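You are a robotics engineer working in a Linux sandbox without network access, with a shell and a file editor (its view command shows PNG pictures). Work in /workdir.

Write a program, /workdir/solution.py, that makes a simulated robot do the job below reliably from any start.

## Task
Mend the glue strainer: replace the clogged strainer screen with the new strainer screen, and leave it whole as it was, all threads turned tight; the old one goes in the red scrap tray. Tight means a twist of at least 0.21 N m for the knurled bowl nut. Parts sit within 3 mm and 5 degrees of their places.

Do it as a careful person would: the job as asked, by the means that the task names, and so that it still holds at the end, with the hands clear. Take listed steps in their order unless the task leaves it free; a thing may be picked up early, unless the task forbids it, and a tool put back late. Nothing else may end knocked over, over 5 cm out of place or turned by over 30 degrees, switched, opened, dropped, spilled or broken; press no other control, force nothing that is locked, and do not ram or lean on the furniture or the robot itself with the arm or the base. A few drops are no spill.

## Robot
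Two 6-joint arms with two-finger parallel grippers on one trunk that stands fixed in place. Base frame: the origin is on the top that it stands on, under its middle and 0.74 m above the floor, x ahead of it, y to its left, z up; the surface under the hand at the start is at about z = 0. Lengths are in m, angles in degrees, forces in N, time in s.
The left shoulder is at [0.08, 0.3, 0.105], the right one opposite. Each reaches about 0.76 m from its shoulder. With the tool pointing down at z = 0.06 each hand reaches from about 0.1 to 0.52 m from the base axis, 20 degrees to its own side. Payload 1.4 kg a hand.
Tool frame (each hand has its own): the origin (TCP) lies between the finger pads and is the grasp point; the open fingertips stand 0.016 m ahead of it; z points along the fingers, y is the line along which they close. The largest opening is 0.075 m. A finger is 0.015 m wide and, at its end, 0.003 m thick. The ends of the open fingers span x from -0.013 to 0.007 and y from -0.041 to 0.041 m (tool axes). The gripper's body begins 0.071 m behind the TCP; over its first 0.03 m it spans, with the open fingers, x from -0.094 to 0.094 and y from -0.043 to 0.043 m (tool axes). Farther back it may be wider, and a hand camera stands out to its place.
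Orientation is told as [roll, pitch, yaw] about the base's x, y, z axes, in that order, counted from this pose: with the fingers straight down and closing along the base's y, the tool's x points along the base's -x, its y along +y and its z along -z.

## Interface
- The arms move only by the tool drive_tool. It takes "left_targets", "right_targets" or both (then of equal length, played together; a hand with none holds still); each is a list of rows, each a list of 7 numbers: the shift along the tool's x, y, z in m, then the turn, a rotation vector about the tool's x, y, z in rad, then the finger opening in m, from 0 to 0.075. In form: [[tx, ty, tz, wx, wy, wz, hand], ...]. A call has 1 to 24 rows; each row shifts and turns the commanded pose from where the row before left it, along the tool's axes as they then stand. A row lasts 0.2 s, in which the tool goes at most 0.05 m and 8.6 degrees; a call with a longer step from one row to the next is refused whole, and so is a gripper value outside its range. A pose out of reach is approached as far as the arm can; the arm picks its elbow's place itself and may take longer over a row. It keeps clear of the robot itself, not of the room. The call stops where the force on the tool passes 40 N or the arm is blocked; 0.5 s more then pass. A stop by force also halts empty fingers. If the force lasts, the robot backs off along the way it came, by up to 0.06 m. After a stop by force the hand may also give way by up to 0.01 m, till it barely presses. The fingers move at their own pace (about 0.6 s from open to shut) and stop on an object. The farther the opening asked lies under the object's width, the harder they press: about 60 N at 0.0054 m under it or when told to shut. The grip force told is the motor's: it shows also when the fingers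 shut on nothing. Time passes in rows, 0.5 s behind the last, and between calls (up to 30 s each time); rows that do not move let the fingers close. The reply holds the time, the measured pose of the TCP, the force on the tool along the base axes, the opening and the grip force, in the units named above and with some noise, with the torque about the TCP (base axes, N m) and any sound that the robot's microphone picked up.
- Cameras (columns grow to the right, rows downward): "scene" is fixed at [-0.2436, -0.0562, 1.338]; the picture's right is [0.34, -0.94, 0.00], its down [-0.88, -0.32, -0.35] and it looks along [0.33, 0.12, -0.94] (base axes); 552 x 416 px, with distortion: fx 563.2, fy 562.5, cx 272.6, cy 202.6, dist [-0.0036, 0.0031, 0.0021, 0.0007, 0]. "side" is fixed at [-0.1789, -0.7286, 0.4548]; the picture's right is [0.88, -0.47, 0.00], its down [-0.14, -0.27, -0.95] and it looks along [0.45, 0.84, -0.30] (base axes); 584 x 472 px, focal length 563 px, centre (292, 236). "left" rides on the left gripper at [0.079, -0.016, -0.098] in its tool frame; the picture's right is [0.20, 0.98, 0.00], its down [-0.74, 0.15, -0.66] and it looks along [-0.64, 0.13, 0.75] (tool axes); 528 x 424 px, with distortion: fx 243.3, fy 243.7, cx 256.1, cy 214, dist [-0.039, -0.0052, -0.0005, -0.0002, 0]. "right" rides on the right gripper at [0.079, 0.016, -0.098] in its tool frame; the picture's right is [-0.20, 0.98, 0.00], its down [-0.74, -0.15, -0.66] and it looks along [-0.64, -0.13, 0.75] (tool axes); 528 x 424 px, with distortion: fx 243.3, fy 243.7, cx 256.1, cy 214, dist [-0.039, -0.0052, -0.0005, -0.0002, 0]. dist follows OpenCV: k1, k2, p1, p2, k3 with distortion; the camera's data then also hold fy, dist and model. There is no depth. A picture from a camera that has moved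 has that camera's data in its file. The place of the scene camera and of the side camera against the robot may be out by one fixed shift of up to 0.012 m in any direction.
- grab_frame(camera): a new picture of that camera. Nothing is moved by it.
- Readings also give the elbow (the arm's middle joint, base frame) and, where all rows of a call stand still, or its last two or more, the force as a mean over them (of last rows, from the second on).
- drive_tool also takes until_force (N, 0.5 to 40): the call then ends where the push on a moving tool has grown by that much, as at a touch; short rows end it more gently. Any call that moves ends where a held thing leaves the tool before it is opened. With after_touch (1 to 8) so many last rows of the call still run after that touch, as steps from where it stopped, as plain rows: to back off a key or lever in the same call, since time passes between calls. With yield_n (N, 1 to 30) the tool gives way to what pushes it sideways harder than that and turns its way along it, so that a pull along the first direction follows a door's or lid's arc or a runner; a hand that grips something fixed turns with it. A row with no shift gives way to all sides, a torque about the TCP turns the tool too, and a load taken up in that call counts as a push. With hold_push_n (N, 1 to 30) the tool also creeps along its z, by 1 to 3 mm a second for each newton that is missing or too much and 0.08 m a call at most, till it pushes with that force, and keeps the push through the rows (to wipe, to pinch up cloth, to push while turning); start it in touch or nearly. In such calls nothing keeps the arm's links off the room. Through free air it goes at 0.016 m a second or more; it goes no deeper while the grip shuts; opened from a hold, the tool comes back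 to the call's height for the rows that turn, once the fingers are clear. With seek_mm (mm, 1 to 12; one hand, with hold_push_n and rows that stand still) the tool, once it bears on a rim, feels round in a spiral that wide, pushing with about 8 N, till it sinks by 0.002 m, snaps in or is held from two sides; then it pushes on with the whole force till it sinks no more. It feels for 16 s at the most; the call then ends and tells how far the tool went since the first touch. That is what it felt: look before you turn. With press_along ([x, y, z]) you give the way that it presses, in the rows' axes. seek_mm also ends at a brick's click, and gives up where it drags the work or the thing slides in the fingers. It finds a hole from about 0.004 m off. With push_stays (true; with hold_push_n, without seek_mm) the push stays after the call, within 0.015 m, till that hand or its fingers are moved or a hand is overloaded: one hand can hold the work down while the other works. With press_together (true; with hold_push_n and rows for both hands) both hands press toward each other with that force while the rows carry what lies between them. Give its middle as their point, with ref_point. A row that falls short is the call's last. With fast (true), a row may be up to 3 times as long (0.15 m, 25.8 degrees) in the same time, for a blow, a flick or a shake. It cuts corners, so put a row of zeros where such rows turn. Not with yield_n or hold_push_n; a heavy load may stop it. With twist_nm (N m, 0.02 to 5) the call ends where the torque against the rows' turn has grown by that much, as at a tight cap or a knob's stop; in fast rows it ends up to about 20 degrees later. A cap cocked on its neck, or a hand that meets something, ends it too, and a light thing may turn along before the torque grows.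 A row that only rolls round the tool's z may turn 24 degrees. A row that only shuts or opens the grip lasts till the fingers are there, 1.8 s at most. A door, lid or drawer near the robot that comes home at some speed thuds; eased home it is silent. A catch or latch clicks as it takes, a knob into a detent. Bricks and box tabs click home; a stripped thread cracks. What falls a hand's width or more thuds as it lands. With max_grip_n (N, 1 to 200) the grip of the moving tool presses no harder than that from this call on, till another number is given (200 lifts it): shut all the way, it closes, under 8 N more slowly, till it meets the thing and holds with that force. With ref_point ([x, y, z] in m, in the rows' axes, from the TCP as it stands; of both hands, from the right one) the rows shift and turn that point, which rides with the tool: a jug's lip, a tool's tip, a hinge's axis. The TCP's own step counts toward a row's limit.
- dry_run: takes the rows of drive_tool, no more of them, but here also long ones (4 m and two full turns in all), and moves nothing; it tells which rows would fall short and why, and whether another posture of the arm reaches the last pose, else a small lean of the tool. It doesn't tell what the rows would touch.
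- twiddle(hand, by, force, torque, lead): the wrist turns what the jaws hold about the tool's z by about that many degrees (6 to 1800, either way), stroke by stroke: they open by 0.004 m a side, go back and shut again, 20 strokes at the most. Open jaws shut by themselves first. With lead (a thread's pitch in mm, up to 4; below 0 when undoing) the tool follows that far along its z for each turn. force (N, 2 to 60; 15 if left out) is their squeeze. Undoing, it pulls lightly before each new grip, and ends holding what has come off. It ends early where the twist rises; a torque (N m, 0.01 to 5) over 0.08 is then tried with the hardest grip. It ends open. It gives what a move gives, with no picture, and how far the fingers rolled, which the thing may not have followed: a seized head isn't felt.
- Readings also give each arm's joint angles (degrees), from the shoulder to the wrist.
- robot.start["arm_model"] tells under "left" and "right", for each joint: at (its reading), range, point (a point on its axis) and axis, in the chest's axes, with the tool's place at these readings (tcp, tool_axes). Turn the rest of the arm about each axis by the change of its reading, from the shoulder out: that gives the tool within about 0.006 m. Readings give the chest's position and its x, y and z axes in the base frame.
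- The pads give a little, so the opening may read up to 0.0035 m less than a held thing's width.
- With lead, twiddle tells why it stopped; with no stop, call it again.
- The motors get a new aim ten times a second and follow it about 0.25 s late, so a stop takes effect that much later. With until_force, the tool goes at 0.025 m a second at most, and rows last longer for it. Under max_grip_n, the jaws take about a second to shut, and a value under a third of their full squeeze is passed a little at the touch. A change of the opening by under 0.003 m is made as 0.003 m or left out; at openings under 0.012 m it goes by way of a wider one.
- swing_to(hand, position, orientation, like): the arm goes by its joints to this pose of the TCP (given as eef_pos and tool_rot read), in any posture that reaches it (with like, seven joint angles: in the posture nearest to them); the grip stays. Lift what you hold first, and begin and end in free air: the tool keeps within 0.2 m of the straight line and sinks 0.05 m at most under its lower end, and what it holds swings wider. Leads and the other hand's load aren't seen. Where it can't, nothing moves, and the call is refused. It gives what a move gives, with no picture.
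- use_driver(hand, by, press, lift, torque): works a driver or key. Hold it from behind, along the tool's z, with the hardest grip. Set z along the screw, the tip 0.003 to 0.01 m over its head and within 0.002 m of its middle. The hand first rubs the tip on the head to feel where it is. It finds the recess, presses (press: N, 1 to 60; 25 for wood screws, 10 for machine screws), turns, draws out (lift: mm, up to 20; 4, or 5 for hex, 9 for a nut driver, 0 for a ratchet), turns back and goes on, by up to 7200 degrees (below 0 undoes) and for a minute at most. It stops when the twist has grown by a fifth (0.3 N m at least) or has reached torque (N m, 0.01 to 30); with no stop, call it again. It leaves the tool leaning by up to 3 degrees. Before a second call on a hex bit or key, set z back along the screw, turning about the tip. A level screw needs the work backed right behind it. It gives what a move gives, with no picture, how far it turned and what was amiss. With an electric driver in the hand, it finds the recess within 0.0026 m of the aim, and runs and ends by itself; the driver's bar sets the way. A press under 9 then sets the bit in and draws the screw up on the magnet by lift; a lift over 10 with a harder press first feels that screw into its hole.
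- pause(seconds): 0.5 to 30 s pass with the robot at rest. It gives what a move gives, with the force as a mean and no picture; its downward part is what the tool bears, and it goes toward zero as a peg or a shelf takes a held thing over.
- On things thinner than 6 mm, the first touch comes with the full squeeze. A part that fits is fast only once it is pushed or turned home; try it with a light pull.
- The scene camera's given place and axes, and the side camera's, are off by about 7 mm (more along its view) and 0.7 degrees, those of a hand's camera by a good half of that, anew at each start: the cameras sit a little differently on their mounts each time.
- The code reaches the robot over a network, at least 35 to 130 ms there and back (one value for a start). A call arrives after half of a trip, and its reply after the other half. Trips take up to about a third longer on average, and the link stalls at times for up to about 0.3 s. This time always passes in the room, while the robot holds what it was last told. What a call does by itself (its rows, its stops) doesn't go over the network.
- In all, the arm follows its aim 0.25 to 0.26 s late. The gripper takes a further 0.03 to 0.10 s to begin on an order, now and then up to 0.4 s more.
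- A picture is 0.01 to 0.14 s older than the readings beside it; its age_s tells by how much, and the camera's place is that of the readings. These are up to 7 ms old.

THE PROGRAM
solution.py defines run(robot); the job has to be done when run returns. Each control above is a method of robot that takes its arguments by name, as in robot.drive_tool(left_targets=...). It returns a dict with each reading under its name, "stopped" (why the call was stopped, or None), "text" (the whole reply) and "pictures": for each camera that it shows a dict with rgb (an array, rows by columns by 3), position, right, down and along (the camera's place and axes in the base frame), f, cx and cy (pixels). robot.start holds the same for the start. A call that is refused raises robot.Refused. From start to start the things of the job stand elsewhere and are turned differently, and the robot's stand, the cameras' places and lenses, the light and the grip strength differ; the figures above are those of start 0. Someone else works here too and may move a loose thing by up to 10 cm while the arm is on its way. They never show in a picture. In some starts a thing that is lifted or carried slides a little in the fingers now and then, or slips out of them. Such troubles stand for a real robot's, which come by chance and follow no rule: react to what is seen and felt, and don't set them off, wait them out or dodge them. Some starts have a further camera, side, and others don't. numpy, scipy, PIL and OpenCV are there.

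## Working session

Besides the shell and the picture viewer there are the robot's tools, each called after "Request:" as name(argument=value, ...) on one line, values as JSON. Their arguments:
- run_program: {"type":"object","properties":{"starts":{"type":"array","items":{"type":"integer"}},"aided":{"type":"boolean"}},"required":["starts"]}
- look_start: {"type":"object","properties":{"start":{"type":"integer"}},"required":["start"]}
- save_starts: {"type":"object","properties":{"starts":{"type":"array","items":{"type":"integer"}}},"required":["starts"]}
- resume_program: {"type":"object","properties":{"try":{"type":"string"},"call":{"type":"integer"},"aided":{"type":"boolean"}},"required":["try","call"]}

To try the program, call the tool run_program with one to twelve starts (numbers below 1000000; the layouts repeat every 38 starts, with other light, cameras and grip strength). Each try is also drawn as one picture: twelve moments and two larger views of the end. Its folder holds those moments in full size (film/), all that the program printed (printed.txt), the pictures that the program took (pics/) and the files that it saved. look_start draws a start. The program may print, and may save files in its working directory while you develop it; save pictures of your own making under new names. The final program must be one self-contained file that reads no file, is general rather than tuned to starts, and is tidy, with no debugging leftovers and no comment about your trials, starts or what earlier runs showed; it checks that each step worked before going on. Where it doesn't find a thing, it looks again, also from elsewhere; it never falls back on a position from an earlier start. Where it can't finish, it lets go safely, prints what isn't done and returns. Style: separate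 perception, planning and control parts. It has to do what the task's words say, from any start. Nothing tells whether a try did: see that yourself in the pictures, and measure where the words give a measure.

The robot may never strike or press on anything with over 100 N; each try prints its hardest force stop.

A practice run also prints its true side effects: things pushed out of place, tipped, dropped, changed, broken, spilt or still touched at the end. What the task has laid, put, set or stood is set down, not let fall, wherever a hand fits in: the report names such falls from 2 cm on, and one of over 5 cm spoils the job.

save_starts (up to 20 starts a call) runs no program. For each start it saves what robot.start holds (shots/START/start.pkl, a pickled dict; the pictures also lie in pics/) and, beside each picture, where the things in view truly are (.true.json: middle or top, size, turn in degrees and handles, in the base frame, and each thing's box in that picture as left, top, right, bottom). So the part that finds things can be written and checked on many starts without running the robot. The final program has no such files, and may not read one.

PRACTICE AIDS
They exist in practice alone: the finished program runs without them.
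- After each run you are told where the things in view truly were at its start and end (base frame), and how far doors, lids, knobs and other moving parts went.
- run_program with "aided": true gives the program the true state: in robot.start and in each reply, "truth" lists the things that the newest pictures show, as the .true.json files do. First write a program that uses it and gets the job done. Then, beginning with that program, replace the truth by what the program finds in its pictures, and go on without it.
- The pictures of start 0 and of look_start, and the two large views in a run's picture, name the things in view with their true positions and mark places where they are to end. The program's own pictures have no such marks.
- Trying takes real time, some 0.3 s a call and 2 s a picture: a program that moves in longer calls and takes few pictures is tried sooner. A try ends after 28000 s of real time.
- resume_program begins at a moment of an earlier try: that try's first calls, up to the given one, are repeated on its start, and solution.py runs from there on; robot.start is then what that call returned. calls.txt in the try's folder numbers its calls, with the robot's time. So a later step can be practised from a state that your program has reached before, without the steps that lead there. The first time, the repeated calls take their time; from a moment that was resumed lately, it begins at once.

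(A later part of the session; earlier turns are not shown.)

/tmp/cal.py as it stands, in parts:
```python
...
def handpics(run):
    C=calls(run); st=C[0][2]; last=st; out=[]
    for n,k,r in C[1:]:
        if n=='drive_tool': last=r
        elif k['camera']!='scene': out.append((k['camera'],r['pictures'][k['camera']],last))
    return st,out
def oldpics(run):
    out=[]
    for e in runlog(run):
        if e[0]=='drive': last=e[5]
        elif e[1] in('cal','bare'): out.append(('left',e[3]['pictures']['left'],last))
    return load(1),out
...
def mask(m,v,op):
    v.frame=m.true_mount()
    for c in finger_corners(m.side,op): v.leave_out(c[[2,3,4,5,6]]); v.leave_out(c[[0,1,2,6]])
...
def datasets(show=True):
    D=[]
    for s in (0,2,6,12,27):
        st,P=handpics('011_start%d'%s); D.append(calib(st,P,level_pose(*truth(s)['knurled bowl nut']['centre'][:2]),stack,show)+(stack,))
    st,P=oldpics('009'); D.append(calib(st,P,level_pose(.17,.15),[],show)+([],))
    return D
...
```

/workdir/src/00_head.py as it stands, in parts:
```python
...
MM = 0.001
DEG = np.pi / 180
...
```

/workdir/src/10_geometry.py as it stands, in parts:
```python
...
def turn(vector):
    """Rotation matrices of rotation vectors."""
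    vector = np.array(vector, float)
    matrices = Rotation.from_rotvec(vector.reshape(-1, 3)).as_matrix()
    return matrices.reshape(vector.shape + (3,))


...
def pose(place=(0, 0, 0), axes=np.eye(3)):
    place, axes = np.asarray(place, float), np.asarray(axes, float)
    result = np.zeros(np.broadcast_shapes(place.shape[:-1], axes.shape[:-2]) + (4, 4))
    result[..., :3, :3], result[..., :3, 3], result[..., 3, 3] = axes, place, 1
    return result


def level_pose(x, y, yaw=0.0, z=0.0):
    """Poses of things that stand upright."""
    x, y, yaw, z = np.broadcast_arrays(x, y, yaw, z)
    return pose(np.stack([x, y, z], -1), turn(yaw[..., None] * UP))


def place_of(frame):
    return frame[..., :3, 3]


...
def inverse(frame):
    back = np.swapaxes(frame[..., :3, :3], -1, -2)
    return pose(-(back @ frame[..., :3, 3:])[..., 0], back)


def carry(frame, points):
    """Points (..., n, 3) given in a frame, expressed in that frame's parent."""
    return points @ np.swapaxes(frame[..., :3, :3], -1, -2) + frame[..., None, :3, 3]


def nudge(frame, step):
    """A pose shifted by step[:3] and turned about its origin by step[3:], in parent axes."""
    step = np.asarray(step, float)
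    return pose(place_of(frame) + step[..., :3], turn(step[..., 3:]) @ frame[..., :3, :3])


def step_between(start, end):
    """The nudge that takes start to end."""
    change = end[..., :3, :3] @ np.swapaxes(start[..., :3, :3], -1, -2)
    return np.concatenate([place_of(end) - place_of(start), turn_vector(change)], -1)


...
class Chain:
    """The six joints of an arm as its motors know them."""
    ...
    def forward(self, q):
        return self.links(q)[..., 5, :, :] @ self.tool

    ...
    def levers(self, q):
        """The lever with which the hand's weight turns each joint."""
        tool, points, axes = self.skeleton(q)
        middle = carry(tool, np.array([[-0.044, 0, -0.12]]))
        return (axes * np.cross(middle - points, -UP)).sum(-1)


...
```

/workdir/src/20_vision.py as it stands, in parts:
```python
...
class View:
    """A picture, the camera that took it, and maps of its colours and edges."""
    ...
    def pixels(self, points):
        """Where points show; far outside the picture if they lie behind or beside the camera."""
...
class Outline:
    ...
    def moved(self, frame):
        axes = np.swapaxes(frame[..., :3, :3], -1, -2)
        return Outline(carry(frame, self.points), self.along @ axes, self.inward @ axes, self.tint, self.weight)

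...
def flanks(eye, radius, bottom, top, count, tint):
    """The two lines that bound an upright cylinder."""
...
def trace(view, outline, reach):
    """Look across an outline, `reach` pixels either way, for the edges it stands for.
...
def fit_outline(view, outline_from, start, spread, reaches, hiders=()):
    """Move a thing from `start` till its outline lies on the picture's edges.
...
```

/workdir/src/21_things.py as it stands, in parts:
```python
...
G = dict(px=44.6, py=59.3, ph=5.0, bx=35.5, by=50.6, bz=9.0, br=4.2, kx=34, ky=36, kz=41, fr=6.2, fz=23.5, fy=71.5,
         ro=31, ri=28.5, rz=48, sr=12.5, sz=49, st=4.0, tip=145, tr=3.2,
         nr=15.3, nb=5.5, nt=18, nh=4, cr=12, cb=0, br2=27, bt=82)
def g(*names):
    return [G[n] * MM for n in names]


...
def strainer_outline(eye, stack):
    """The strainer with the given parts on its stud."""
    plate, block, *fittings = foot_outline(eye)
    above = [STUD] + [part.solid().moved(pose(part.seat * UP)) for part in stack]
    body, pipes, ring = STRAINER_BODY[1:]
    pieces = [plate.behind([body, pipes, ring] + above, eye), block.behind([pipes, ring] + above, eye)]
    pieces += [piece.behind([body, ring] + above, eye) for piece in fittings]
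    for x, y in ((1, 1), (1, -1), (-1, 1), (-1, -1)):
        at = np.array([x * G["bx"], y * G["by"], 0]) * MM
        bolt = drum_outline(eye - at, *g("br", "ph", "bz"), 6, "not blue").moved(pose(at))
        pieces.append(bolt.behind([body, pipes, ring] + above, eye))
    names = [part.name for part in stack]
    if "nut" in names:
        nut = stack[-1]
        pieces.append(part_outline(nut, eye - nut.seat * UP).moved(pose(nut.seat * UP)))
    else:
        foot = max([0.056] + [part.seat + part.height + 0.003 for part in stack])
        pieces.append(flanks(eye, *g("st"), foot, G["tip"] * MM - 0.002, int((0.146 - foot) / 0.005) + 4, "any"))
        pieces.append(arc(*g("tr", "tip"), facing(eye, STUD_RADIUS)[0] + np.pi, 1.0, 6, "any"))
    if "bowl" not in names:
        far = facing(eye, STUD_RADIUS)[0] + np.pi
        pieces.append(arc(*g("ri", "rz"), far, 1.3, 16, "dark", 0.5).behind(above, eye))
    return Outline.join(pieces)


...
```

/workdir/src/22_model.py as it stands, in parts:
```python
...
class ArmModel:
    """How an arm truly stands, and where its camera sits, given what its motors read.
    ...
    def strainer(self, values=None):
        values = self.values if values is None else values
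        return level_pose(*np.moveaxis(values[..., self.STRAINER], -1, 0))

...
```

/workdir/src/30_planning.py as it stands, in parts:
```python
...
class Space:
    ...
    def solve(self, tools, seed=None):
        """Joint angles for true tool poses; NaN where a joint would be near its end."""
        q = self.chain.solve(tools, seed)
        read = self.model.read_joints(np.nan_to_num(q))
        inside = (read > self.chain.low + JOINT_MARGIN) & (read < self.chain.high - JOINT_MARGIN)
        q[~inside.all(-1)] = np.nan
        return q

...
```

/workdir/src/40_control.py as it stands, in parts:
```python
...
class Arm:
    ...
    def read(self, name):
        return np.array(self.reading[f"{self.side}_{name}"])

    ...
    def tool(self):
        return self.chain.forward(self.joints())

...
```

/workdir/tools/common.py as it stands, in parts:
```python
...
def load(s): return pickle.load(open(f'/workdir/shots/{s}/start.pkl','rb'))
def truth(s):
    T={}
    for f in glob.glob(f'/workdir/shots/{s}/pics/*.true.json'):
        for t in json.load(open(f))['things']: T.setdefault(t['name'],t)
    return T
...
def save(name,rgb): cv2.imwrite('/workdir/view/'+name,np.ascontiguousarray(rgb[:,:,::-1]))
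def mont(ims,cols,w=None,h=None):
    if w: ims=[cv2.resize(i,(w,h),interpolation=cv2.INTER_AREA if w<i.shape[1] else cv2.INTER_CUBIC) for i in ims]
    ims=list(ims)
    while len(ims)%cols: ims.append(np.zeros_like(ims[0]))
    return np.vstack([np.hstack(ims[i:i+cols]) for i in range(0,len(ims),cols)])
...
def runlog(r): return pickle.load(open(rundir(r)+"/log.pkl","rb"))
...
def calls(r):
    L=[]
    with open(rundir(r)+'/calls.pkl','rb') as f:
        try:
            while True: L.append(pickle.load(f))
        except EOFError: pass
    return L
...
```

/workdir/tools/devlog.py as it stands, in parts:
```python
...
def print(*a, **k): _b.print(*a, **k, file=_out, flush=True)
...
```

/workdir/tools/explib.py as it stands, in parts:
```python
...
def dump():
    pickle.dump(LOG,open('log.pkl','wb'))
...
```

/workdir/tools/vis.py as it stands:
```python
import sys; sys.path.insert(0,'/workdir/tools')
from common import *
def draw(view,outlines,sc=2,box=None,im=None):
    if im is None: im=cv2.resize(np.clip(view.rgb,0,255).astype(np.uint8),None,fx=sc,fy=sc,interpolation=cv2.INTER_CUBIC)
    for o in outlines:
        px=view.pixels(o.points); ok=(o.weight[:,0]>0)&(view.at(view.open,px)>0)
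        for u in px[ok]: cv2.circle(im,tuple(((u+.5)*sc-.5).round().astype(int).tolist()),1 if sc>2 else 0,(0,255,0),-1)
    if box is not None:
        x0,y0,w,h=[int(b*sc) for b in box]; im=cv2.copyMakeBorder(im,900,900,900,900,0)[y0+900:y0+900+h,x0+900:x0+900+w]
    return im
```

View /workdir/view/a.png

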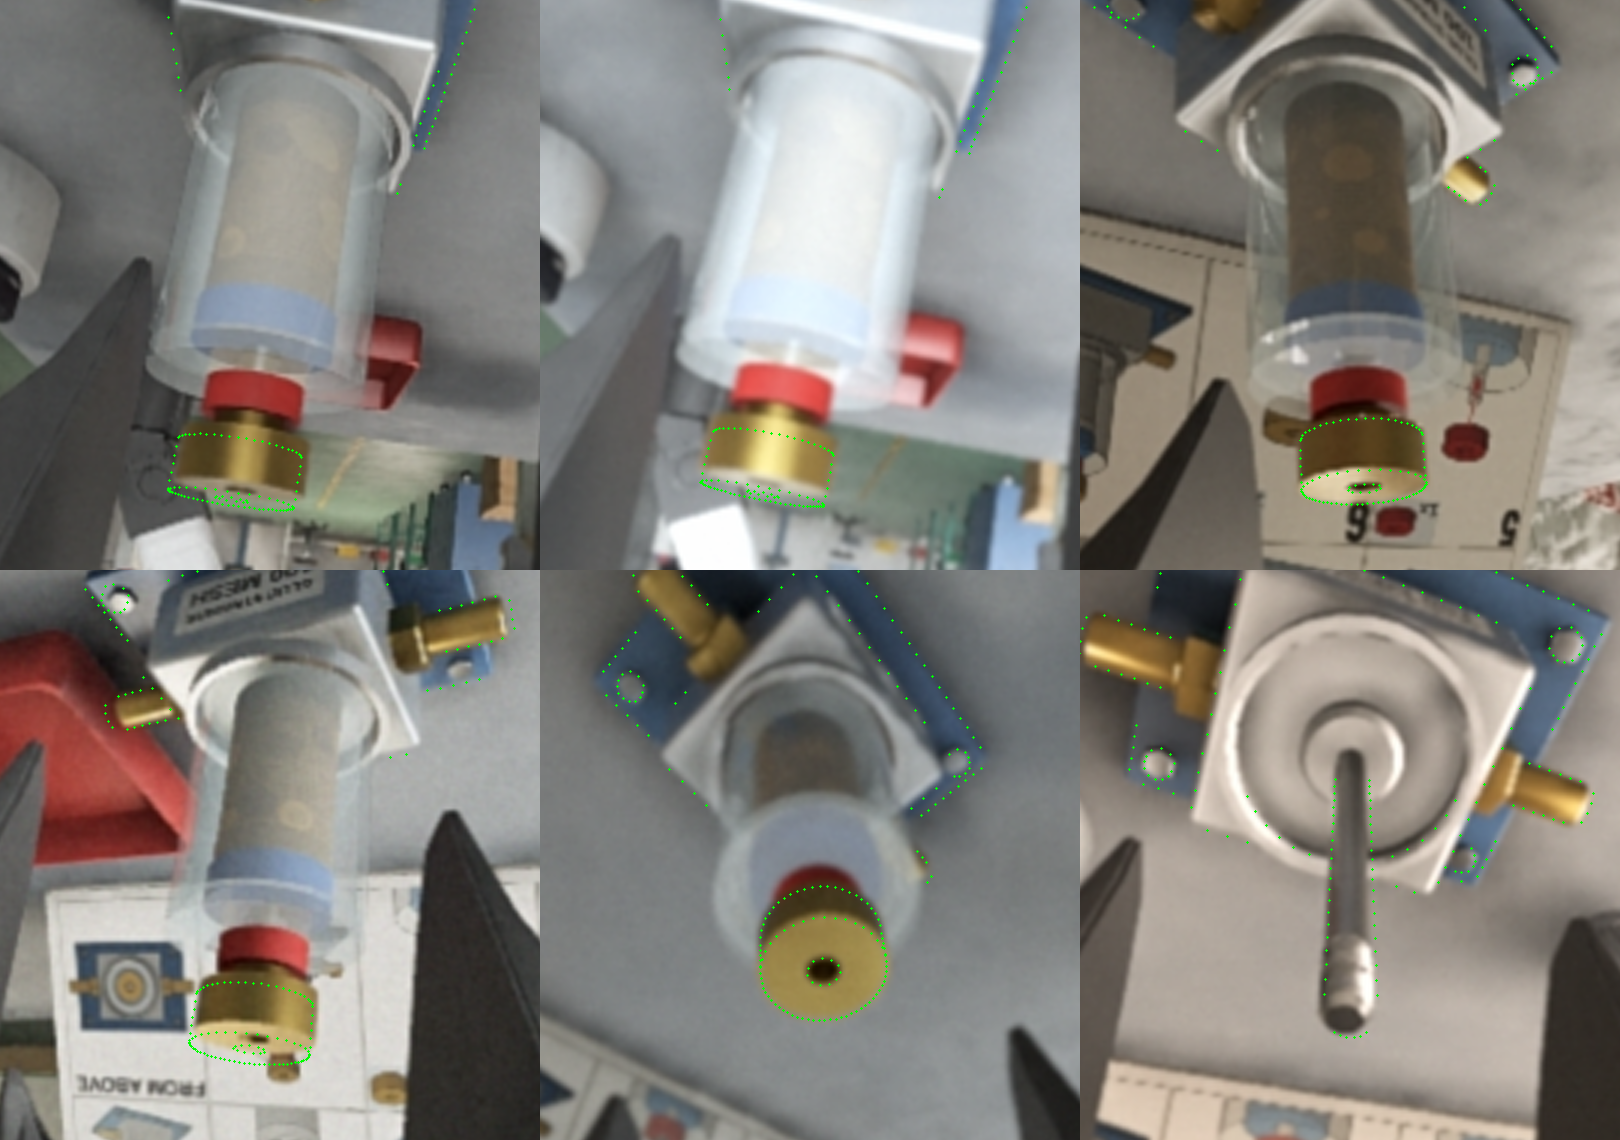

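```bash
cd /workdir && python - <<'EOF'
p='src/21_things.py'; s=open(p).read()
s=s.replace('''        foot = max([0.056] + [part.seat + part.height + 0.003 for part in stack])
        pieces.append(flanks(eye, *g("st"), foot, G["tip"] * MM - 0.002, int((0.146 - foot) / 0.005) + 4, "any"))
''','''        foot = max([0.056] + [part.seat + part.height + 0.003 for part in stack])
        if foot < 0.120:
            pieces.append(flanks(eye, *g("sh"), foot, 0.124, int((0.124 - foot) / 0.004), "any"))
        pieces.append(flanks(eye, *g("st"), max(foot, 0.130), 0.143, 6, "any"))
''').replace("st=4.0,","st=4.0, sh=3.3,"); open(p,'w').write(s)
EOF
cat > /tmp/ba.py <<'EOF'
exec(open('/tmp/cal.py').read().split("if __name__")[0])
D=datasets(False); names=[n for n in G if n not in('nt','cr','cb','br2','bt','ro','sr','sz')]; G0=dict(G)
items=[]
for k,(m,V,Q,ops,order,stk) in enumerate(D):
    for i,v in enumerate(V):
        S=m.strainer(); best=None
        for r in ((8,6,4,3,2),(4,3,2)):
            f=fit_outline(v,lambda e:strainer_outline(e,stk),S,[.004,.004,.004,.03,.03,.03],r)
            if best is None or f.matched>best.matched: best=f
        items.append([k,i,v,stk,best.frame,best])
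for it in range(6):
    H=np.zeros((len(names),)*2); b=np.zeros(len(names))
    for I in items:
        k,i,v,stk,F,_=I; f=fit_outline(v,lambda e:strainer_outline(e,stk),F,[.004,.004,.004,.03,.03,.03],(3,2)); I[4]=F=f.frame; I[5]=f
        if f.in_sight<.62 or f.matched<.55: continue
        eye=carry(inverse(F),v.eye()[None])[0]; o=strainer_outline(eye,stk); found,nrm,w,_=trace(v,o.moved(F),2.5)
        res=lambda P,F:((found-v.pixels(carry(F,P)))*nrm).sum(-1); r0=res(o.points,F); Jp=np.array([(r0-res(o.points,nudge(F,e*1e-6)))/1e-6 for e in np.eye(6)]).T; Jg=[]
        for n in names:
            G[n]+=1e-4; Jg.append((r0-res(strainer_outline(eye,stk).points,F))/1e-4); G[n]-=1e-4
        t=np.sqrt(w/(1+(r0/.6)**2)); Jp*=t[:,None]; Jg=np.array(Jg).T*t[:,None]; Pm=np.eye(len(t))-Jp@np.linalg.pinv(Jp); H+=Jg.T@Pm@Jg; b+=Jg.T@Pm@(r0*t)
    x=np.linalg.solve(H+.3*np.eye(len(H)),b+.3*np.array([G0[n]-G[n] for n in names]))
    for n,d in zip(names,x): G[n]+=d*1.3
    print(round(np.mean([I[5].matched for I in items]),3),{n:round(float(G[n]),1) for n in names})
out=[]
for k,i,v,stk,F,f in items:
    m,V,Q,ops,order,stk=D[k]; out.append(dict(k=k,i=i,q=Q[i],cam=inverse(F)@v.frame,frame=F,believed=v.frame,rates=f.rates,misses=f.misses,sight=f.in_sight,matched=f.matched))
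pickle.dump((dict(G),out,[dict(side=d[0].side,values=d[0].values,fs=[s for s in d[0].sightings if s[0] is None]) for d in D]),open('/tmp/ba.pkl','wb'))
ims=[]
for k in range(6):
    I=[I for I in items if I[0]==k and I[1]==D[k][4][1]][0]; v=I[2]; S=I[4]; c=v.pixels(place_of(S)+[0,0,.05]); ims.append(draw(v,[strainer_outline(carry(inverse(S),v.eye()[None])[0],I[3]).moved(S)],3,(c[0]-90,c[1]-70,180,190)))
save('a.png',mont(ims,3))
EOF
time python /tmp/ba.py
```

```text
0.784 {'px': 44.6, 'py': 59.2, 'ph': 5.9, 'bx': 35.3, 'by': 50.5, 'bz': 8.9, 'br': 4.2, 'kx': 33.9, 'ky': 36.1, 'kz': 39.8, 'fr': 6.2, 'fz': 23.5, 'fy': 70.5, 'ri': 28.6, 'rz': 47.4, 'st': 3.9, 'sh': 3.6, 'tip': 144.4, 'tr': 2.7, 'nr': 15.7, 'nb': 5.2, 'nh': 4.1}
0.822 {'px': 44.4, 'py': 58.9, 'ph': 6.8, 'bx': 35.1, 'by': 50.2, 'bz': 9.3, 'br': 4.3, 'kx': 33.8, 'ky': 36.0, 'kz': 39.6, 'fr': 6.2, 'fz': 23.7, 'fy': 70.0, 'ri': 28.5, 'rz': 47.5, 'st': 3.9, 'sh': 3.6, 'tip': 144.0, 'tr': 2.5, 'nr': 15.8, 'nb': 5.1, 'nh': 4.1}
0.835 {'px': 44.2, 'py': 58.7, 'ph': 7.3, 'bx': 35.0, 'by': 50.1, 'bz': 9.6, 'br': 4.3, 'kx': 33.7, 'ky': 35.9, 'kz': 39.6, 'fr': 6.2, 'fz': 23.9, 'fy': 69.6, 'ri': 28.5, 'rz': 47.5, 'st': 3.9, 'sh': 3.6, 'tip': 143.7, 'tr': 2.5, 'nr': 15.9, 'nb': 5.1, 'nh': 4.1}
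0.837 {'px': 44.1, 'py': 58.5, 'ph': 7.8, 'bx': 34.9, 'by': 50.0, 'bz': 9.8, 'br': 4.3, 'kx': 33.6, 'ky': 35.9, 'kz': 39.7, 'fr': 6.2, 'fz': 24.0, 'fy': 69.4, 'ri': 28.5, 'rz': 47.5, 'st': 3.9, 'sh': 3.6, 'tip': 143.6, 'tr': 2.5, 'nr': 15.9, 'nb': 5.1, 'nh': 4.1}
0.839 {'px': 44.0, 'py': 58.4, 'ph': 8.1, 'bx': 34.9, 'by': 49.9, 'bz': 10.0, 'br': 4.3, 'kx': 33.6, 'ky': 35.8, 'kz': 39.8, 'fr': 6.2, 'fz': 24.1, 'fy': 69.3, 'ri': 28.4, 'rz': 47.7, 'st': 3.9, 'sh': 3.6, 'tip': 143.5, 'tr': 2.4, 'nr': 15.9, 'nb': 5.0, 'nh': 4.1}
0.838 {'px': 43.9, 'py': 58.3, 'ph': 8.4, 'bx': 34.9, 'by': 49.9, 'bz': 10.1, 'br': 4.3, 'kx': 33.5, 'ky': 35.8, 'kz': 39.9, 'fr': 6.1, 'fz': 24.2, 'fy': 69.2, 'ri': 28.4, 'rz': 47.7, 'st': 3.9, 'sh': 3.6, 'tip': 143.5, 'tr': 2.3, 'nr': 15.9, 'nb': 5.0, 'nh': 4.1}
real	1m51.279s
user	2m48.631s
sys	0m3.523s
```

View /workdir/view/a.png

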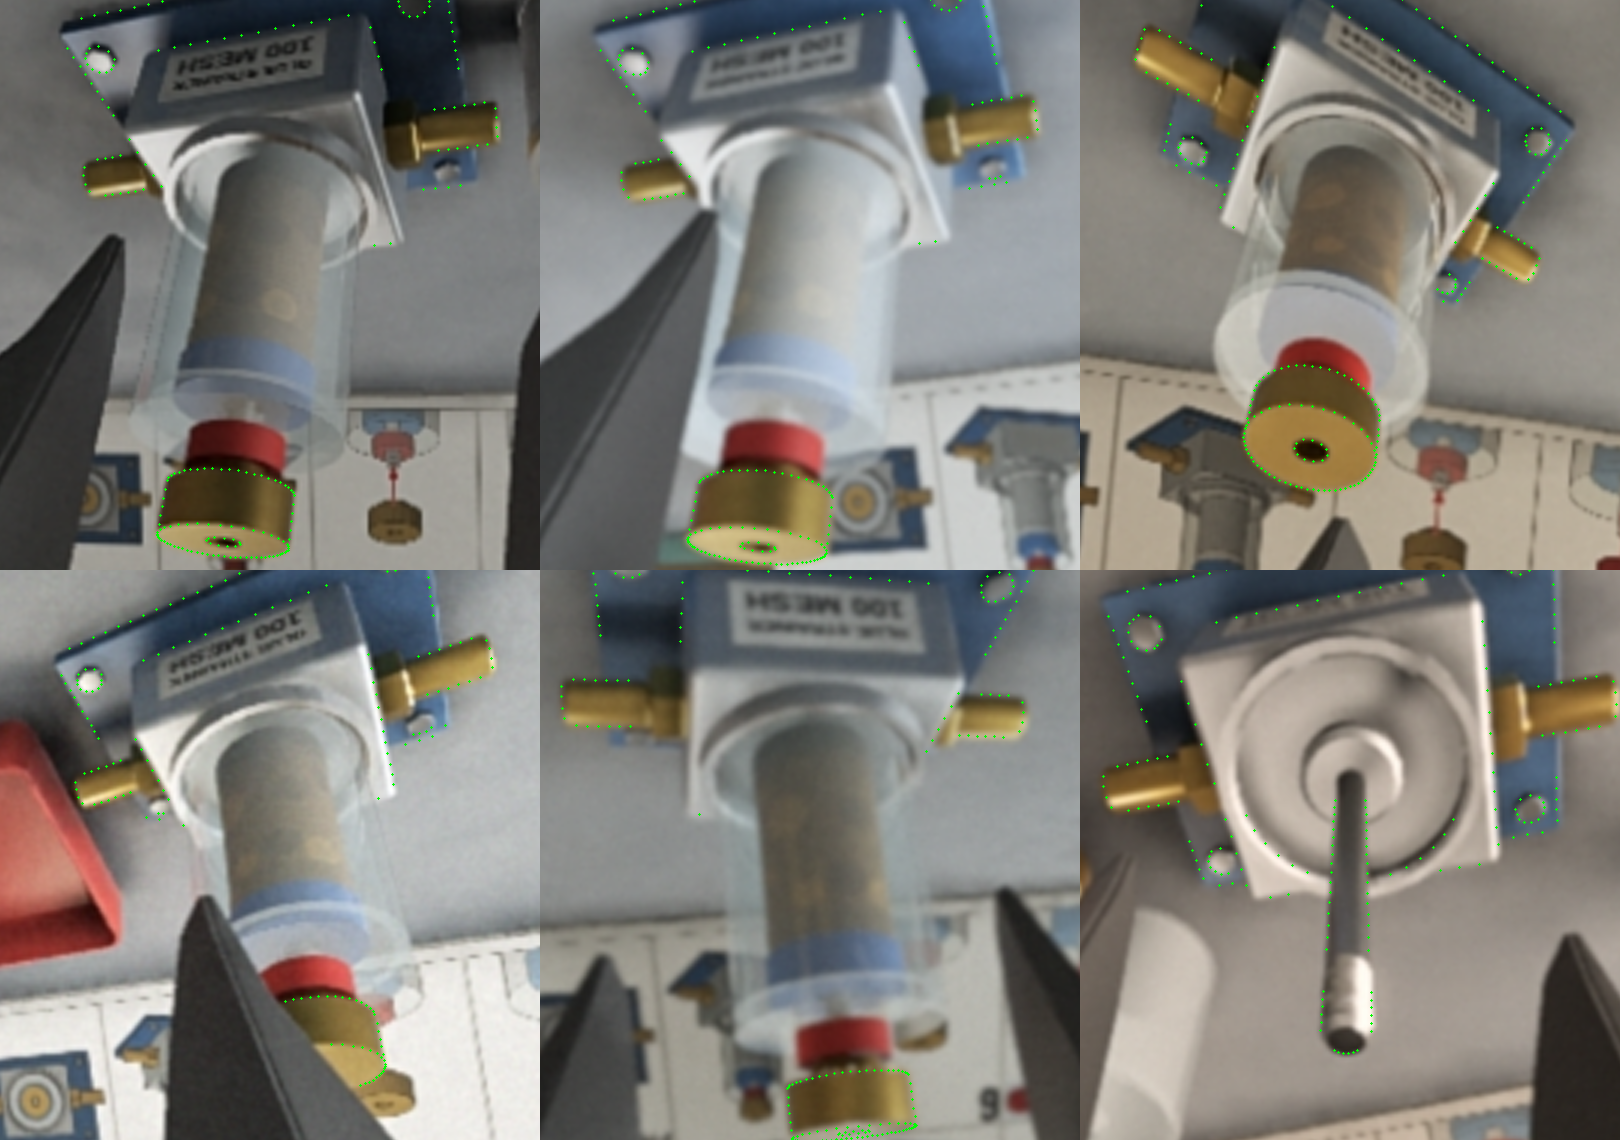

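```bash
cd /workdir && cat > /tmp/kin.py <<'EOF'
exec(open('/tmp/cal.py').read().split("if __name__")[0])
Gf,items,ms=pickle.load(open('/tmp/ba.pkl','rb')); SS=(0,2,6,12,27,1)
def motion(k):
    # last direction of each joint before each picture, from the commanded rows
    if k<5:
        C=calls('011_start%d'%SS[k]); st=C[0][2]; seq=[('d',kw.get('left_targets') or kw.get('right_targets'),r) if n=='drive_tool' else ('p',) for n,kw,r in C[1:] if kw.get('camera')!='scene']
    else:
        st=load(1); seq=[('d',e[3],e[5]) if e[0]=='drive' else ('p',) for e in runlog('009') if e[0]=='drive' or e[1] in('cal','bare')]
    side=ms[k]['side']; ch=Chain(st,side); out=[]; s=np.zeros(6); prev=None; fr=None
    for e in seq:
        if e[0]=='p': out.append(s.copy()); continue
        r=e[2]; q=np.array(r[side+'_joint angles'])[Chain.JOINTS]*DEG; T=ch.forward(q); qs=[q]
        for row in e[1][::-1]: T=T@inverse(pose(row[:3],turn(row[3:6]))); qs.append(ch.solve(T,qs[-1]))
        for d in np.nan_to_num(np.diff(np.array(qs[::-1]),axis=0)): s=np.clip(s+d/(.4*DEG),-1,1)
    return st,np.array(out)
MO=[motion(k) for k in range(6)]
def fitk(k,terms,scale=1,show=False):
    st,sg=MO[k]; m=ArmModel(st,ms[k]['side']); S=level_pose(*truth(SS[k])['knurled bowl nut']['centre'][:2])
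    I=[t for t in items if t['k']==k and t['matched']>.66 and t['sight']>.62]; Q=np.array([t['q'] for t in I]); cam=np.array([t['cam'] for t in I]); cam[:,:3,3]*=scale; sg=sg[[t['i'] for t in I]]; lev=m.chain.levers(Q)
    W=[]
    for t in I:
        L=t['rates']*np.array([.3*MM]*3+[.1*DEG]*3); W.append(np.linalg.inv(np.linalg.cholesky(np.eye(6)+L@L.T))@t['rates'])
    W=np.array(W); bel=np.array([t['believed'] for t in I]); fr=bel@inverse(cam)
    def pred(x):
        q=Q+x[:6]+x[12:18]*lev+x[18:24]*sg+x[24:30]*(Q-Q.mean(0))+x[30:36]*(Q-Q.mean(0))**2; return inverse(nudge(S,x[36:42]))@m.chain.forward(q)@nudge(m.mount,x[6:12])
    sp=np.r_[[2*DEG]*6,[4*MM]*3,[.4*DEG]*3,[.1 if 's' in terms else 1e-6]*6,[.5*DEG if 'b' in terms else 1e-6]*6,[.03 if 'g' in terms else 1e-6]*6,[.03 if 'q' in terms else 1e-6]*6,[.0003,.0003,.003 if 'z' in terms else 1e-6],[.02 if 't' in terms else 1e-6]*2,.002]
    def res(y):
        x=y*sp; r=(W@step_between(fr,bel@inverse(pred(x)))[...,None]).ravel()
        return np.r_[r,np.concatenate([A@step_between(F,b@inverse(nudge(m.mount,x[6:12])))-mi for _,F,b,A,mi in ms[k]['fs']]),y]
    s=least_squares(res,np.zeros(42),loss='soft_l1',f_scale=2); x=s.x*sp; e=step_between(cam,pred(x)); tip=np.array([(carry(p@inverse(c),np.array([[0,0,.14]]))[0]-[0,0,.14]) for p,c in zip(pred(x),cam)])
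    if show: print(k,'dq',x[:6]/DEG,'sag',x[13:17],'back',x[18:24]/DEG,'gain',x[24:30]*100,'z',x[38]*1e3,x[39:41]/DEG)
    return s.cost/len(I),tip.std(0)*1e3,e[:,3:].std(0)/DEG
if __name__=='__main__':
  for terms in ('','s','b','sb','sbg','sbgq','sbz','sbzt'):
    R=[fitk(k,terms,show=terms in('sb','sbg','sbzt')) for k in range(6)]; print(terms,np.array([r[0] for r in R]),np.mean([r[1] for r in R],0),np.mean([r[2] for r in R],0))
  for sc in (.98,.99,1,1.01): print(sc,np.array([fitk(k,'sb',sc)[0] for k in range(6)]))
EOF
time python /tmp/kin.py
```

```text
 [ 5.68 12.28  8.05 17.6  14.15  8.49] [0.85 0.82 0.96] [0.27 0.18 0.27]
s [ 5.21 10.51  7.5  15.11 11.86  7.05] [0.69 0.81 0.95] [0.26 0.19 0.27]
b [ 5.06 11.03  7.01 15.9  13.5   7.49] [0.8  0.78 0.9 ] [0.27 0.18 0.24]
0 dq [-0.48 -0.38 -0.6   0.   -0.3   0.27] sag [0.01 0.09 0.02 0.02] back [-0.05  0.01 -0.03 -0.01 -0.06 -0.  ] gain [-0.  0. -0.  0. -0.  0.] z 2.021435945123609e-06 [-0.  0.]
1 dq [-0.86  0.36 -0.12  1.89 -0.51 -0.31] sag [-0.04  0.08  0.04  0.07] back [-0.11 -0.01 -0.06  0.   -0.07  0.01] gain [-0.  0.  0.  0. -0. -0.] z 3.572528914929776e-06 [-0.  0.]
2 dq [ 0.29 -0.45  0.25  0.43  1.56  2.32] sag [ 0.04  0.03  0.01 -0.08] back [-0.1  -0.02  0.01 -0.02 -0.03  0.02] gain [-0. -0. -0.  0.  0.  0.] z 1.1733870046504202e-06 [0. 0.]
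3 dq [ 2.31 -0.45  0.54 -2.5   0.69  1.22] sag [0.   0.02 0.1  0.38] back [-0.06  0.12  0.01 -0.07 -0.04 -0.03] gain [ 0. -0. -0.  0. -0. -0.] z 1.3468965331886903e-06 [-0.  0.]
4 dq [ 0.26  0.57  1.33 -0.2  -0.52 -0.12] sag [-0.02 -0.06  0.21  0.41] back [-0.07  0.13 -0.02 -0.05  0.01  0.12] gain [ 0. -0. -0.  0. -0.  0.] z 2.5475865532986763e-06 [0. 0.]
5 dq [ 1.28 -0.96  1.38 -1.48  1.68  2.02] sag [ 0.03 -0.06  0.16  0.12] back [-0.12 -0.03 -0.   -0.04 -0.07 -0.05] gain [ 0.  0.  0. -0. -0. -0.] z -7.082702916940174e-07 [-0.  0.]
sb [ 4.6   9.38  6.69 14.3  11.15  6.07] [0.64 0.75 0.89] [0.25 0.18 0.25]
0 dq [-0.47 -0.   -1.15  0.03 -0.29  0.32] sag [-0.03  0.13  0.02 -0.01] back [-0.05 -0.01 -0.01 -0.01 -0.06 -0.02] gain [ 0.05  0.6  -0.34  0.26 -0.18  0.12] z 1.794062105544202e-06 [-0.  0.]
1 dq [-0.96  0.71 -1.26  1.81 -0.52 -0.34] sag [-0.08  0.15  0.05 -0.01] back [-0.11 -0.01 -0.08 -0.   -0.07  0.04] gain [-0.5   1.3   0.31  0.95 -0.47 -0.37] z 2.656106561617374e-06 [-0.  0.]
2 dq [ 0.3  -0.48 -0.27  0.44  1.58  2.31] sag [ 0.04  0.06 -0.01  0.01] back [-0.09  0.02  0.05 -0.04 -0.04 -0.01] gain [-0.2  -1.22 -0.82 -0.21  0.34  0.02] z 3.5545193147367664e-07 [0. 0.]
3 dq [ 2.6  -0.03  0.53 -2.51  0.8   1.55] sag [-0.05  0.03  0.1   0.  ] back [-0.11  0.1   0.07 -0.06 -0.04 -0.05] gain [ 1.38  0.32 -1.7  -2.36 -1.28  0.05] z 2.9459603599939053e-07 [-0.  0.]
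4 dq [ 0.38  0.08 -0.93 -0.1  -0.26  0.02] sag [ 0.02  0.08  0.19 -0.  ] back [-0.07  0.1   0.08 -0.08  0.    0.03] gain [ 0.18 -1.53 -2.1  -0.41 -1.74  0.37] z 6.259089855744225e-07 [0. 0.]
5 dq [ 1.92 -0.11  1.9  -1.39  1.69  2.03] sag [-0.09 -0.07  0.14  0.  ] back [-0.13 -0.04 -0.01 -0.04 -0.06 -0.04] gain [ 1.32  2.03 -0.49 -1.44 -1.36 -0.29] z 1.1153958658923175e-06 [-0.  0.]
sbg [ 4.49  9.16  6.37 12.49  8.82  5.63] [0.64 0.73 0.81] [0.24 0.19 0.25]
sbgq [ 4.28  8.36  5.6  11.33  7.68  5.51] [0.6  0.68 0.77] [0.26 0.19 0.25]
sbz [ 4.39  8.83  6.58 14.17 10.38  6.06] [0.58 0.82 0.84] [0.25 0.18 0.25]
0 dq [-0.84  0.03 -1.2   0.66 -0.5   0.39] sag [ 0.01  0.08 -0.03  0.07] back [-0.09 -0.01 -0.02 -0.02 -0.05 -0.02] gain [-0.  0. -0. -0. -0.  0.] z 2.058531605174866 [0.   0.49]
1 dq [-1.1   0.64 -2.3   3.49 -0.82 -0.2 ] sag [-0.03  0.11 -0.06  0.11] back [-0.14 -0.03 -0.03 -0.01 -0.06 -0.01] gain [-0.  0.  0. -0. -0. -0.] z 6.044886444354378 [-0.16  0.44]
2 dq [-0.36  0.04  0.16  0.65  1.12  2.45] sag [ 0.01  0.02 -0.01 -0.09] back [-0.12 -0.05 -0.01 -0.02 -0.03  0.01] gain [-0.  0. -0. -0.  0.  0.] z 0.45547917753410555 [0.15 0.63]
3 dq [ 1.41  0.94  0.79 -2.5  -0.08  1.34] sag [ 0.02 -0.02  0.02  0.43] back [-0.09  0.02 -0.02 -0.08 -0.07 -0.1 ] gain [ 0.  0. -0. -0. -0. -0.] z -6.702970604517694 [0.98 1.45]
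4 dq [-0.55  1.02  0.1   0.63 -1.11 -0.22] sag [-0.02 -0.04  0.12  0.4 ] back [-0.11  0.13 -0.   -0.08  0.01  0.03] gain [-0.  0.  0. -0. -0.  0.] z 2.4557892752411585 [0.19 0.84]
5 dq [ 0.55 -0.44  1.58 -1.47  0.63  1.5 ] sag [ 0.05 -0.06  0.18  0.19] back [-0.1  -0.03 -0.   -0.04 -0.04  0.01] gain [ 0.  0.  0. -0. -0. -0.] z -2.593060536058821 [-0.01  1.27]
sbzt [3.56 8.26 4.53 9.84 6.96 3.91] [0.46 0.66 0.64] [0.25 0.16 0.24]
0.98 [ 8.07 12.03 10.81 17.4  14.79  8.08]
0.99 [ 5.8  10.32  8.1  15.27 12.51  6.74]
1 [ 4.6   9.38  6.69 14.3  11.15  6.07]
1.01 [ 5.    9.28  6.93 14.69 10.79  6.21]
real	0m29.393s
user	0m57.597s
sys	0m0.184s
```

```bash
cd /workdir && cat > /tmp/ba2.py <<'EOF'
exec(open('/tmp/kin.py').read().split("def fitk")[0]); G.update(Gf)
names=[n for n in G if n not in('nt','cr','cb','br2','bt','ro','sr','sz')]; G0=dict(G); nG=len(names)
if not os.path.exists('/tmp/raw.pkl'):
    raw=[]
    for k in range(6):
        st,P=handpics('011_start%d'%SS[k]) if k<5 else oldpics('009'); m=ArmModel(st,ms[k]['side']); m.values=ms[k]['values']; stk=stack if k<5 else []
        for t in items:
            if t['k']!=k or t['matched']<.66 or t['sight']<.62 or (k<5 and t['i'] in(1,2,3)): continue
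            _,p,r=P[t['i']]; v=View(p); mask(m,v,r[m.side+'_opening']); v.frame=t['cam']; o=strainer_outline(v.eye(),stk); found,nrm,w,_=trace(v,o,2.5)
            res=lambda P:((found-v.pixels(P))*nrm).sum(-1); r0=res(o.points); J=[]
            for e in np.eye(6): J.append((r0-res(carry(nudge(np.eye(4),e*1e-6),o.points)))/1e-6)
            for n in names: G[n]+=1e-4; J.append((r0-res(strainer_outline(v.eye(),stk).points))/1e-4); G[n]-=1e-4
            px=v.pixels(o.points)-v.centre; J+=[(px*nrm).sum(1),nrm[:,0],nrm[:,1],(px*nrm).sum(1)*(px**2).sum(1)/243**2]
            tt=np.sqrt(w/(1+(r0/.6)**2))/.7; Qm,R=np.linalg.qr(np.array(J).T*tt[:,None]); raw.append(dict(t,A=R,b=Qm.T@(r0*tt)))
    pickle.dump(raw,open('/tmp/raw.pkl','wb'))
raw=pickle.load(open('/tmp/raw.pkl','rb'))
def solve(terms,un=(.3,.1),verbose=True):
    blocks=[]
    for k in range(6):
        st,sg=MO[k]; m=ArmModel(st,ms[k]['side']); S=level_pose(*truth(SS[k])['knurled bowl nut']['centre'][:2]); I=[t for t in raw if t['k']==k]
        Q=np.array([t['q'] for t in I]); cam=np.array([t['cam'] for t in I]); sg=sg[[t['i'] for t in I]]; lev=m.chain.levers(Q); A=[];b=[]
        for t in I:
            L=t['A'][:,:6]*np.array([un[0]*MM]*3+[un[1]*DEG]*3); W=np.linalg.inv(np.linalg.cholesky(np.eye(len(L))+L@L.T)); A.append(W@t['A']); b.append(W@t['b'])
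        A=np.array(A);b=np.array(b); on=lambda c,v,n:[v if c in terms else 1e-7]*n
        sp=np.r_[[2*DEG]*6,[4*MM]*3,[.4*DEG]*3,on('s',.1,6),on('b',.3*DEG,6),on('g',.02,6),on('q',.02,6),[.0003,.0003],on('z',.003,1),on('t',.02,2),.002,on('f',.02,1),on('c',3,2),on('k',.02,1),on('l',.01,2),on('h',.5*DEG,12),np.tile(np.r_[on('L',.001,3),on('A',.3*DEG,3)],6)]
        def f(z,m=m,Q=Q,cam=cam,sg=sg,lev=lev,A=A,b=b,S=S,sp=sp,k=k,want=False):
            gq,y=z[:nG],z[nG:]; x=y*sp; q=Q+x[:6]+x[12:18]*lev+x[18:24]*sg+x[24:30]*(Q-Q.mean(0))+x[30:36]*(Q-Q.mean(0))**2+x[48:54]*np.sin(4*Q)+x[54:60]*np.cos(4*Q); c=m.chain
            an=(q-c.zero)[...,None,None]; ax=np.eye(3)+np.sin(an)*c.cross+(1-np.cos(an))*(c.cross@c.cross); M=pose(c.points-(ax@c.points[...,None])[...,0],ax); T=np.eye(4)
            for i in range(6):
                e=x[60+6*i:66+6*i].copy()
                if i in(2,3): e[:3]+=x[44+i]*(c.points[i]-c.points[i-1])
                T=T@nudge(pose(c.points[i]),e)@pose(-c.points[i])@M[:,i]
            pr=inverse(nudge(S,x[36:42]))@T@c.tool@nudge(m.mount,x[6:12]); d=step_between(np.eye(4),cam@inverse(pr))
            if want: return x,carry(cam@inverse(pr),np.array([[0,0,.14]]))[:,0]-[0,0,.14],d
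            r=(A@np.c_[d,np.tile(np.r_[gq,x[42:46]],(len(d),1))][...,None])[...,0]-b
            return np.r_[r.ravel(),np.concatenate([Aa@step_between(F,bb@inverse(nudge(m.mount,x[6:12])))-mi for _,F,bb,Aa,mi in ms[k]['fs']]),y]
        blocks.append([f,np.zeros(len(sp)),np.where(sp>1e-6)[0]])
    gq=np.zeros(nG); gp=(.3 if 'G' in terms else 1e8)
    for it in range(3):
        H=gp*np.eye(nG); B=gp*gq; st=[]; cost=[]
        for f,y,act in blocks:
            z=np.r_[gq,y]; r=f(z); idx=np.r_[:nG,act+nG]; J=np.array([(f(z+1e-4*np.eye(len(z))[i])-r)/1e-4 for i in idx]).T; w=1/np.sqrt(1+(r/2)**2); N=J.T@(J*w[:,None]); n=J.T@(r*w); Di=np.linalg.inv(N[nG:,nG:])
            H+=N[:nG,:nG]-N[:nG,nG:]@Di@N[nG:,:nG]; B+=n[:nG]-N[:nG,nG:]@Di@n[nG:]; st.append((Di,N[nG:,:nG],n[nG:])); cost.append((4*(np.sqrt(1+(r/2)**2)-1)).sum())
        dg=-np.linalg.solve(H,B); gq+=dg
        for bl,(Di,Nn,n) in zip(blocks,st): bl[1][bl[2]]-=Di@(n+Nn@dg)
    R=[f(np.r_[gq,y],want=True) for f,y,_ in blocks]; print(terms,np.round(cost),round(sum(cost)),'tip',np.mean([r[1].std(0) for r in R],0)*1e3,np.mean([r[2][:,3:].std(0) for r in R],0)/DEG)
    if verbose:
        print({n:round(float(G[n]+d),1) for n,d in zip(names,gq)})
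        for x,_,_ in R: print('  dq',x[:6]/DEG,'sag',x[13:17],'z,t',x[38]*1e3,x[39:41]/DEG,'f',x[42]*100,x[43:46],'l',x[46:48]*100)
if __name__=='__main__':
    for t in sys.argv[1:]: solve(t.rstrip('!'),verbose=t.endswith('!'))
EOF
time OMP_NUM_THREADS=1 python /tmp/ba2.py sb sbG! sbGf sbGfck! sbGzt sbGl sbGg sbGh sbGL sbGA
```

```text
sb [157. 359. 168. 279. 246. 290.] 1500 tip [0.65 0.85 0.88] [0.27 0.19 0.25]
sbG [157. 356. 168. 277. 244. 284.] 1486 tip [0.63 0.86 0.89] [0.27 0.19 0.25]
{'px': 44.1, 'py': 58.3, 'ph': 8.3, 'bx': 34.9, 'by': 49.9, 'bz': 9.9, 'br': 4.3, 'kx': 33.6, 'ky': 35.9, 'kz': 39.8, 'fr': 6.2, 'fz': 24.0, 'fy': 69.2, 'ri': 28.5, 'rz': 47.4, 'st': 3.8, 'sh': 3.6, 'tip': 143.4, 'tr': 2.6, 'nr': 15.9, 'nb': 5.0, 'nh': 4.1}
  dq [-0.48 -0.36 -0.58  0.01 -0.3   0.27] sag [0.   0.09 0.02 0.03] z,t 0.0 [0. 0.] f 0.0 [0. 0. 0.] l [0. 0.]
  dq [-1.75  0.94 -1.22  1.79 -0.49 -0.48] sag [-0.06  0.13  0.01 -0.  ] z,t 0.0 [0. 0.] f 0.0 [0. 0. 0.] l [0. 0.]
  dq [ 0.27 -0.54  0.01  0.46  1.52  2.26] sag [ 0.05  0.04  0.01 -0.06] z,t 0.0 [0. 0.] f 0.0 [0. 0. 0.] l [0. 0.]
  dq [ 2.22 -0.87  0.1  -2.45  0.69  1.44] sag [0.03 0.04 0.1  0.38] z,t 0.0 [0. 0.] f 0.0 [0. 0. 0.] l [0. 0.]
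  dq [ 0.24  0.46  1.27 -0.25 -0.52 -0.11] sag [-0.02 -0.06  0.23  0.38] z,t 0.0 [0. 0.] f 0.0 [0. 0. 0.] l [0. 0.]
  dq [ 1.65 -1.33  1.5  -1.38  1.65  2.17] sag [ 0.04 -0.06  0.17  0.11] z,t 0.0 [0. 0.] f 0.0 [0. 0. 0.] l [0. 0.]
sbGf [156. 348. 167. 277. 246. 272.] 1467 tip [0.61 0.87 0.89] [0.26 0.19 0.24]
sbGfck [149. 346. 166. 263. 239. 268.] 1431 tip [0.63 0.93 0.9 ] [0.26 0.2  0.24]
{'px': 44.0, 'py': 58.2, 'ph': 8.5, 'bx': 34.9, 'by': 49.8, 'bz': 10.0, 'br': 4.3, 'kx': 33.6, 'ky': 35.8, 'kz': 39.9, 'fr': 6.2, 'fz': 24.1, 'fy': 69.1, 'ri': 28.5, 'rz': 47.5, 'st': 3.8, 'sh': 3.6, 'tip': 143.4, 'tr': 2.6, 'nr': 15.9, 'nb': 5.0, 'nh': 4.1}
  dq [-0.31 -0.32 -0.55 -0.   -0.27  0.49] sag [0.   0.09 0.02 0.01] z,t 0.0 [0. 0.] f 0.10265797738771218 [-1.24 -0.02  0.  ] l [0. 0.]
  dq [-1.68  0.81 -1.47  1.91 -0.52 -0.28] sag [-0.04  0.15  0.02  0.12] z,t 0.0 [0. 0.] f 0.7255661121193119 [-0.53 -0.81  0.  ] l [0. 0.]
  dq [ 0.3  -0.49  0.02  0.45  1.52  2.3 ] sag [ 0.04  0.04 -0.   -0.1 ] z,t 0.0 [0. 0.] f -0.15012664301988637 [ 0.33 -0.01  0.  ] l [0. 0.]
  dq [ 2.33 -0.57  0.66 -2.63  0.67  1.75] sag [0.01 0.02 0.12 0.45] z,t 0.0 [0. 0.] f -0.015738642271362097 [-0.94 -1.91  0.  ] l [0. 0.]
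  dq [ 0.12  0.23  1.05 -0.1  -0.51 -0.27] sag [ 0.   -0.05  0.24  0.37] z,t 0.0 [0. 0.] f 0.13105371832857732 [-0.88  0.97  0.  ] l [0. 0.]
  dq [ 1.82 -1.75  1.73 -1.3   1.65  2.56] sag [ 0.07 -0.06  0.19  0.07] z,t 0.0 [0. 0.] f 0.5813778536552209 [-0.43 -0.85  0.  ] l [0. 0.]
sbGzt [140. 347. 136. 203. 185. 221.] 1232 tip [0.46 0.77 0.64] [0.26 0.17 0.24]
sbGl [153. 352. 163. 257. 227. 276.] 1428 tip [0.68 0.79 0.76] [0.25 0.2  0.25]
sbGg [154. 346. 162. 249. 213. 270.] 1394 tip [0.64 0.8  0.81] [0.25 0.2  0.26]
sbGh [149. 332. 147. 237. 185. 268.] 1318 tip [0.56 0.8  0.7 ] [0.27 0.19 0.28]
sbGL [139. 262. 139. 200. 211. 240.] 1191 tip [0.51 0.67 0.74] [0.23 0.18 0.25]
sbGA [139. 348. 133. 216. 183. 232.] 1251 tip [0.48 0.83 0.68] [0.27 0.16 0.23]
real	0m17.557s
user	0m17.443s
sys	0m0.112s
```

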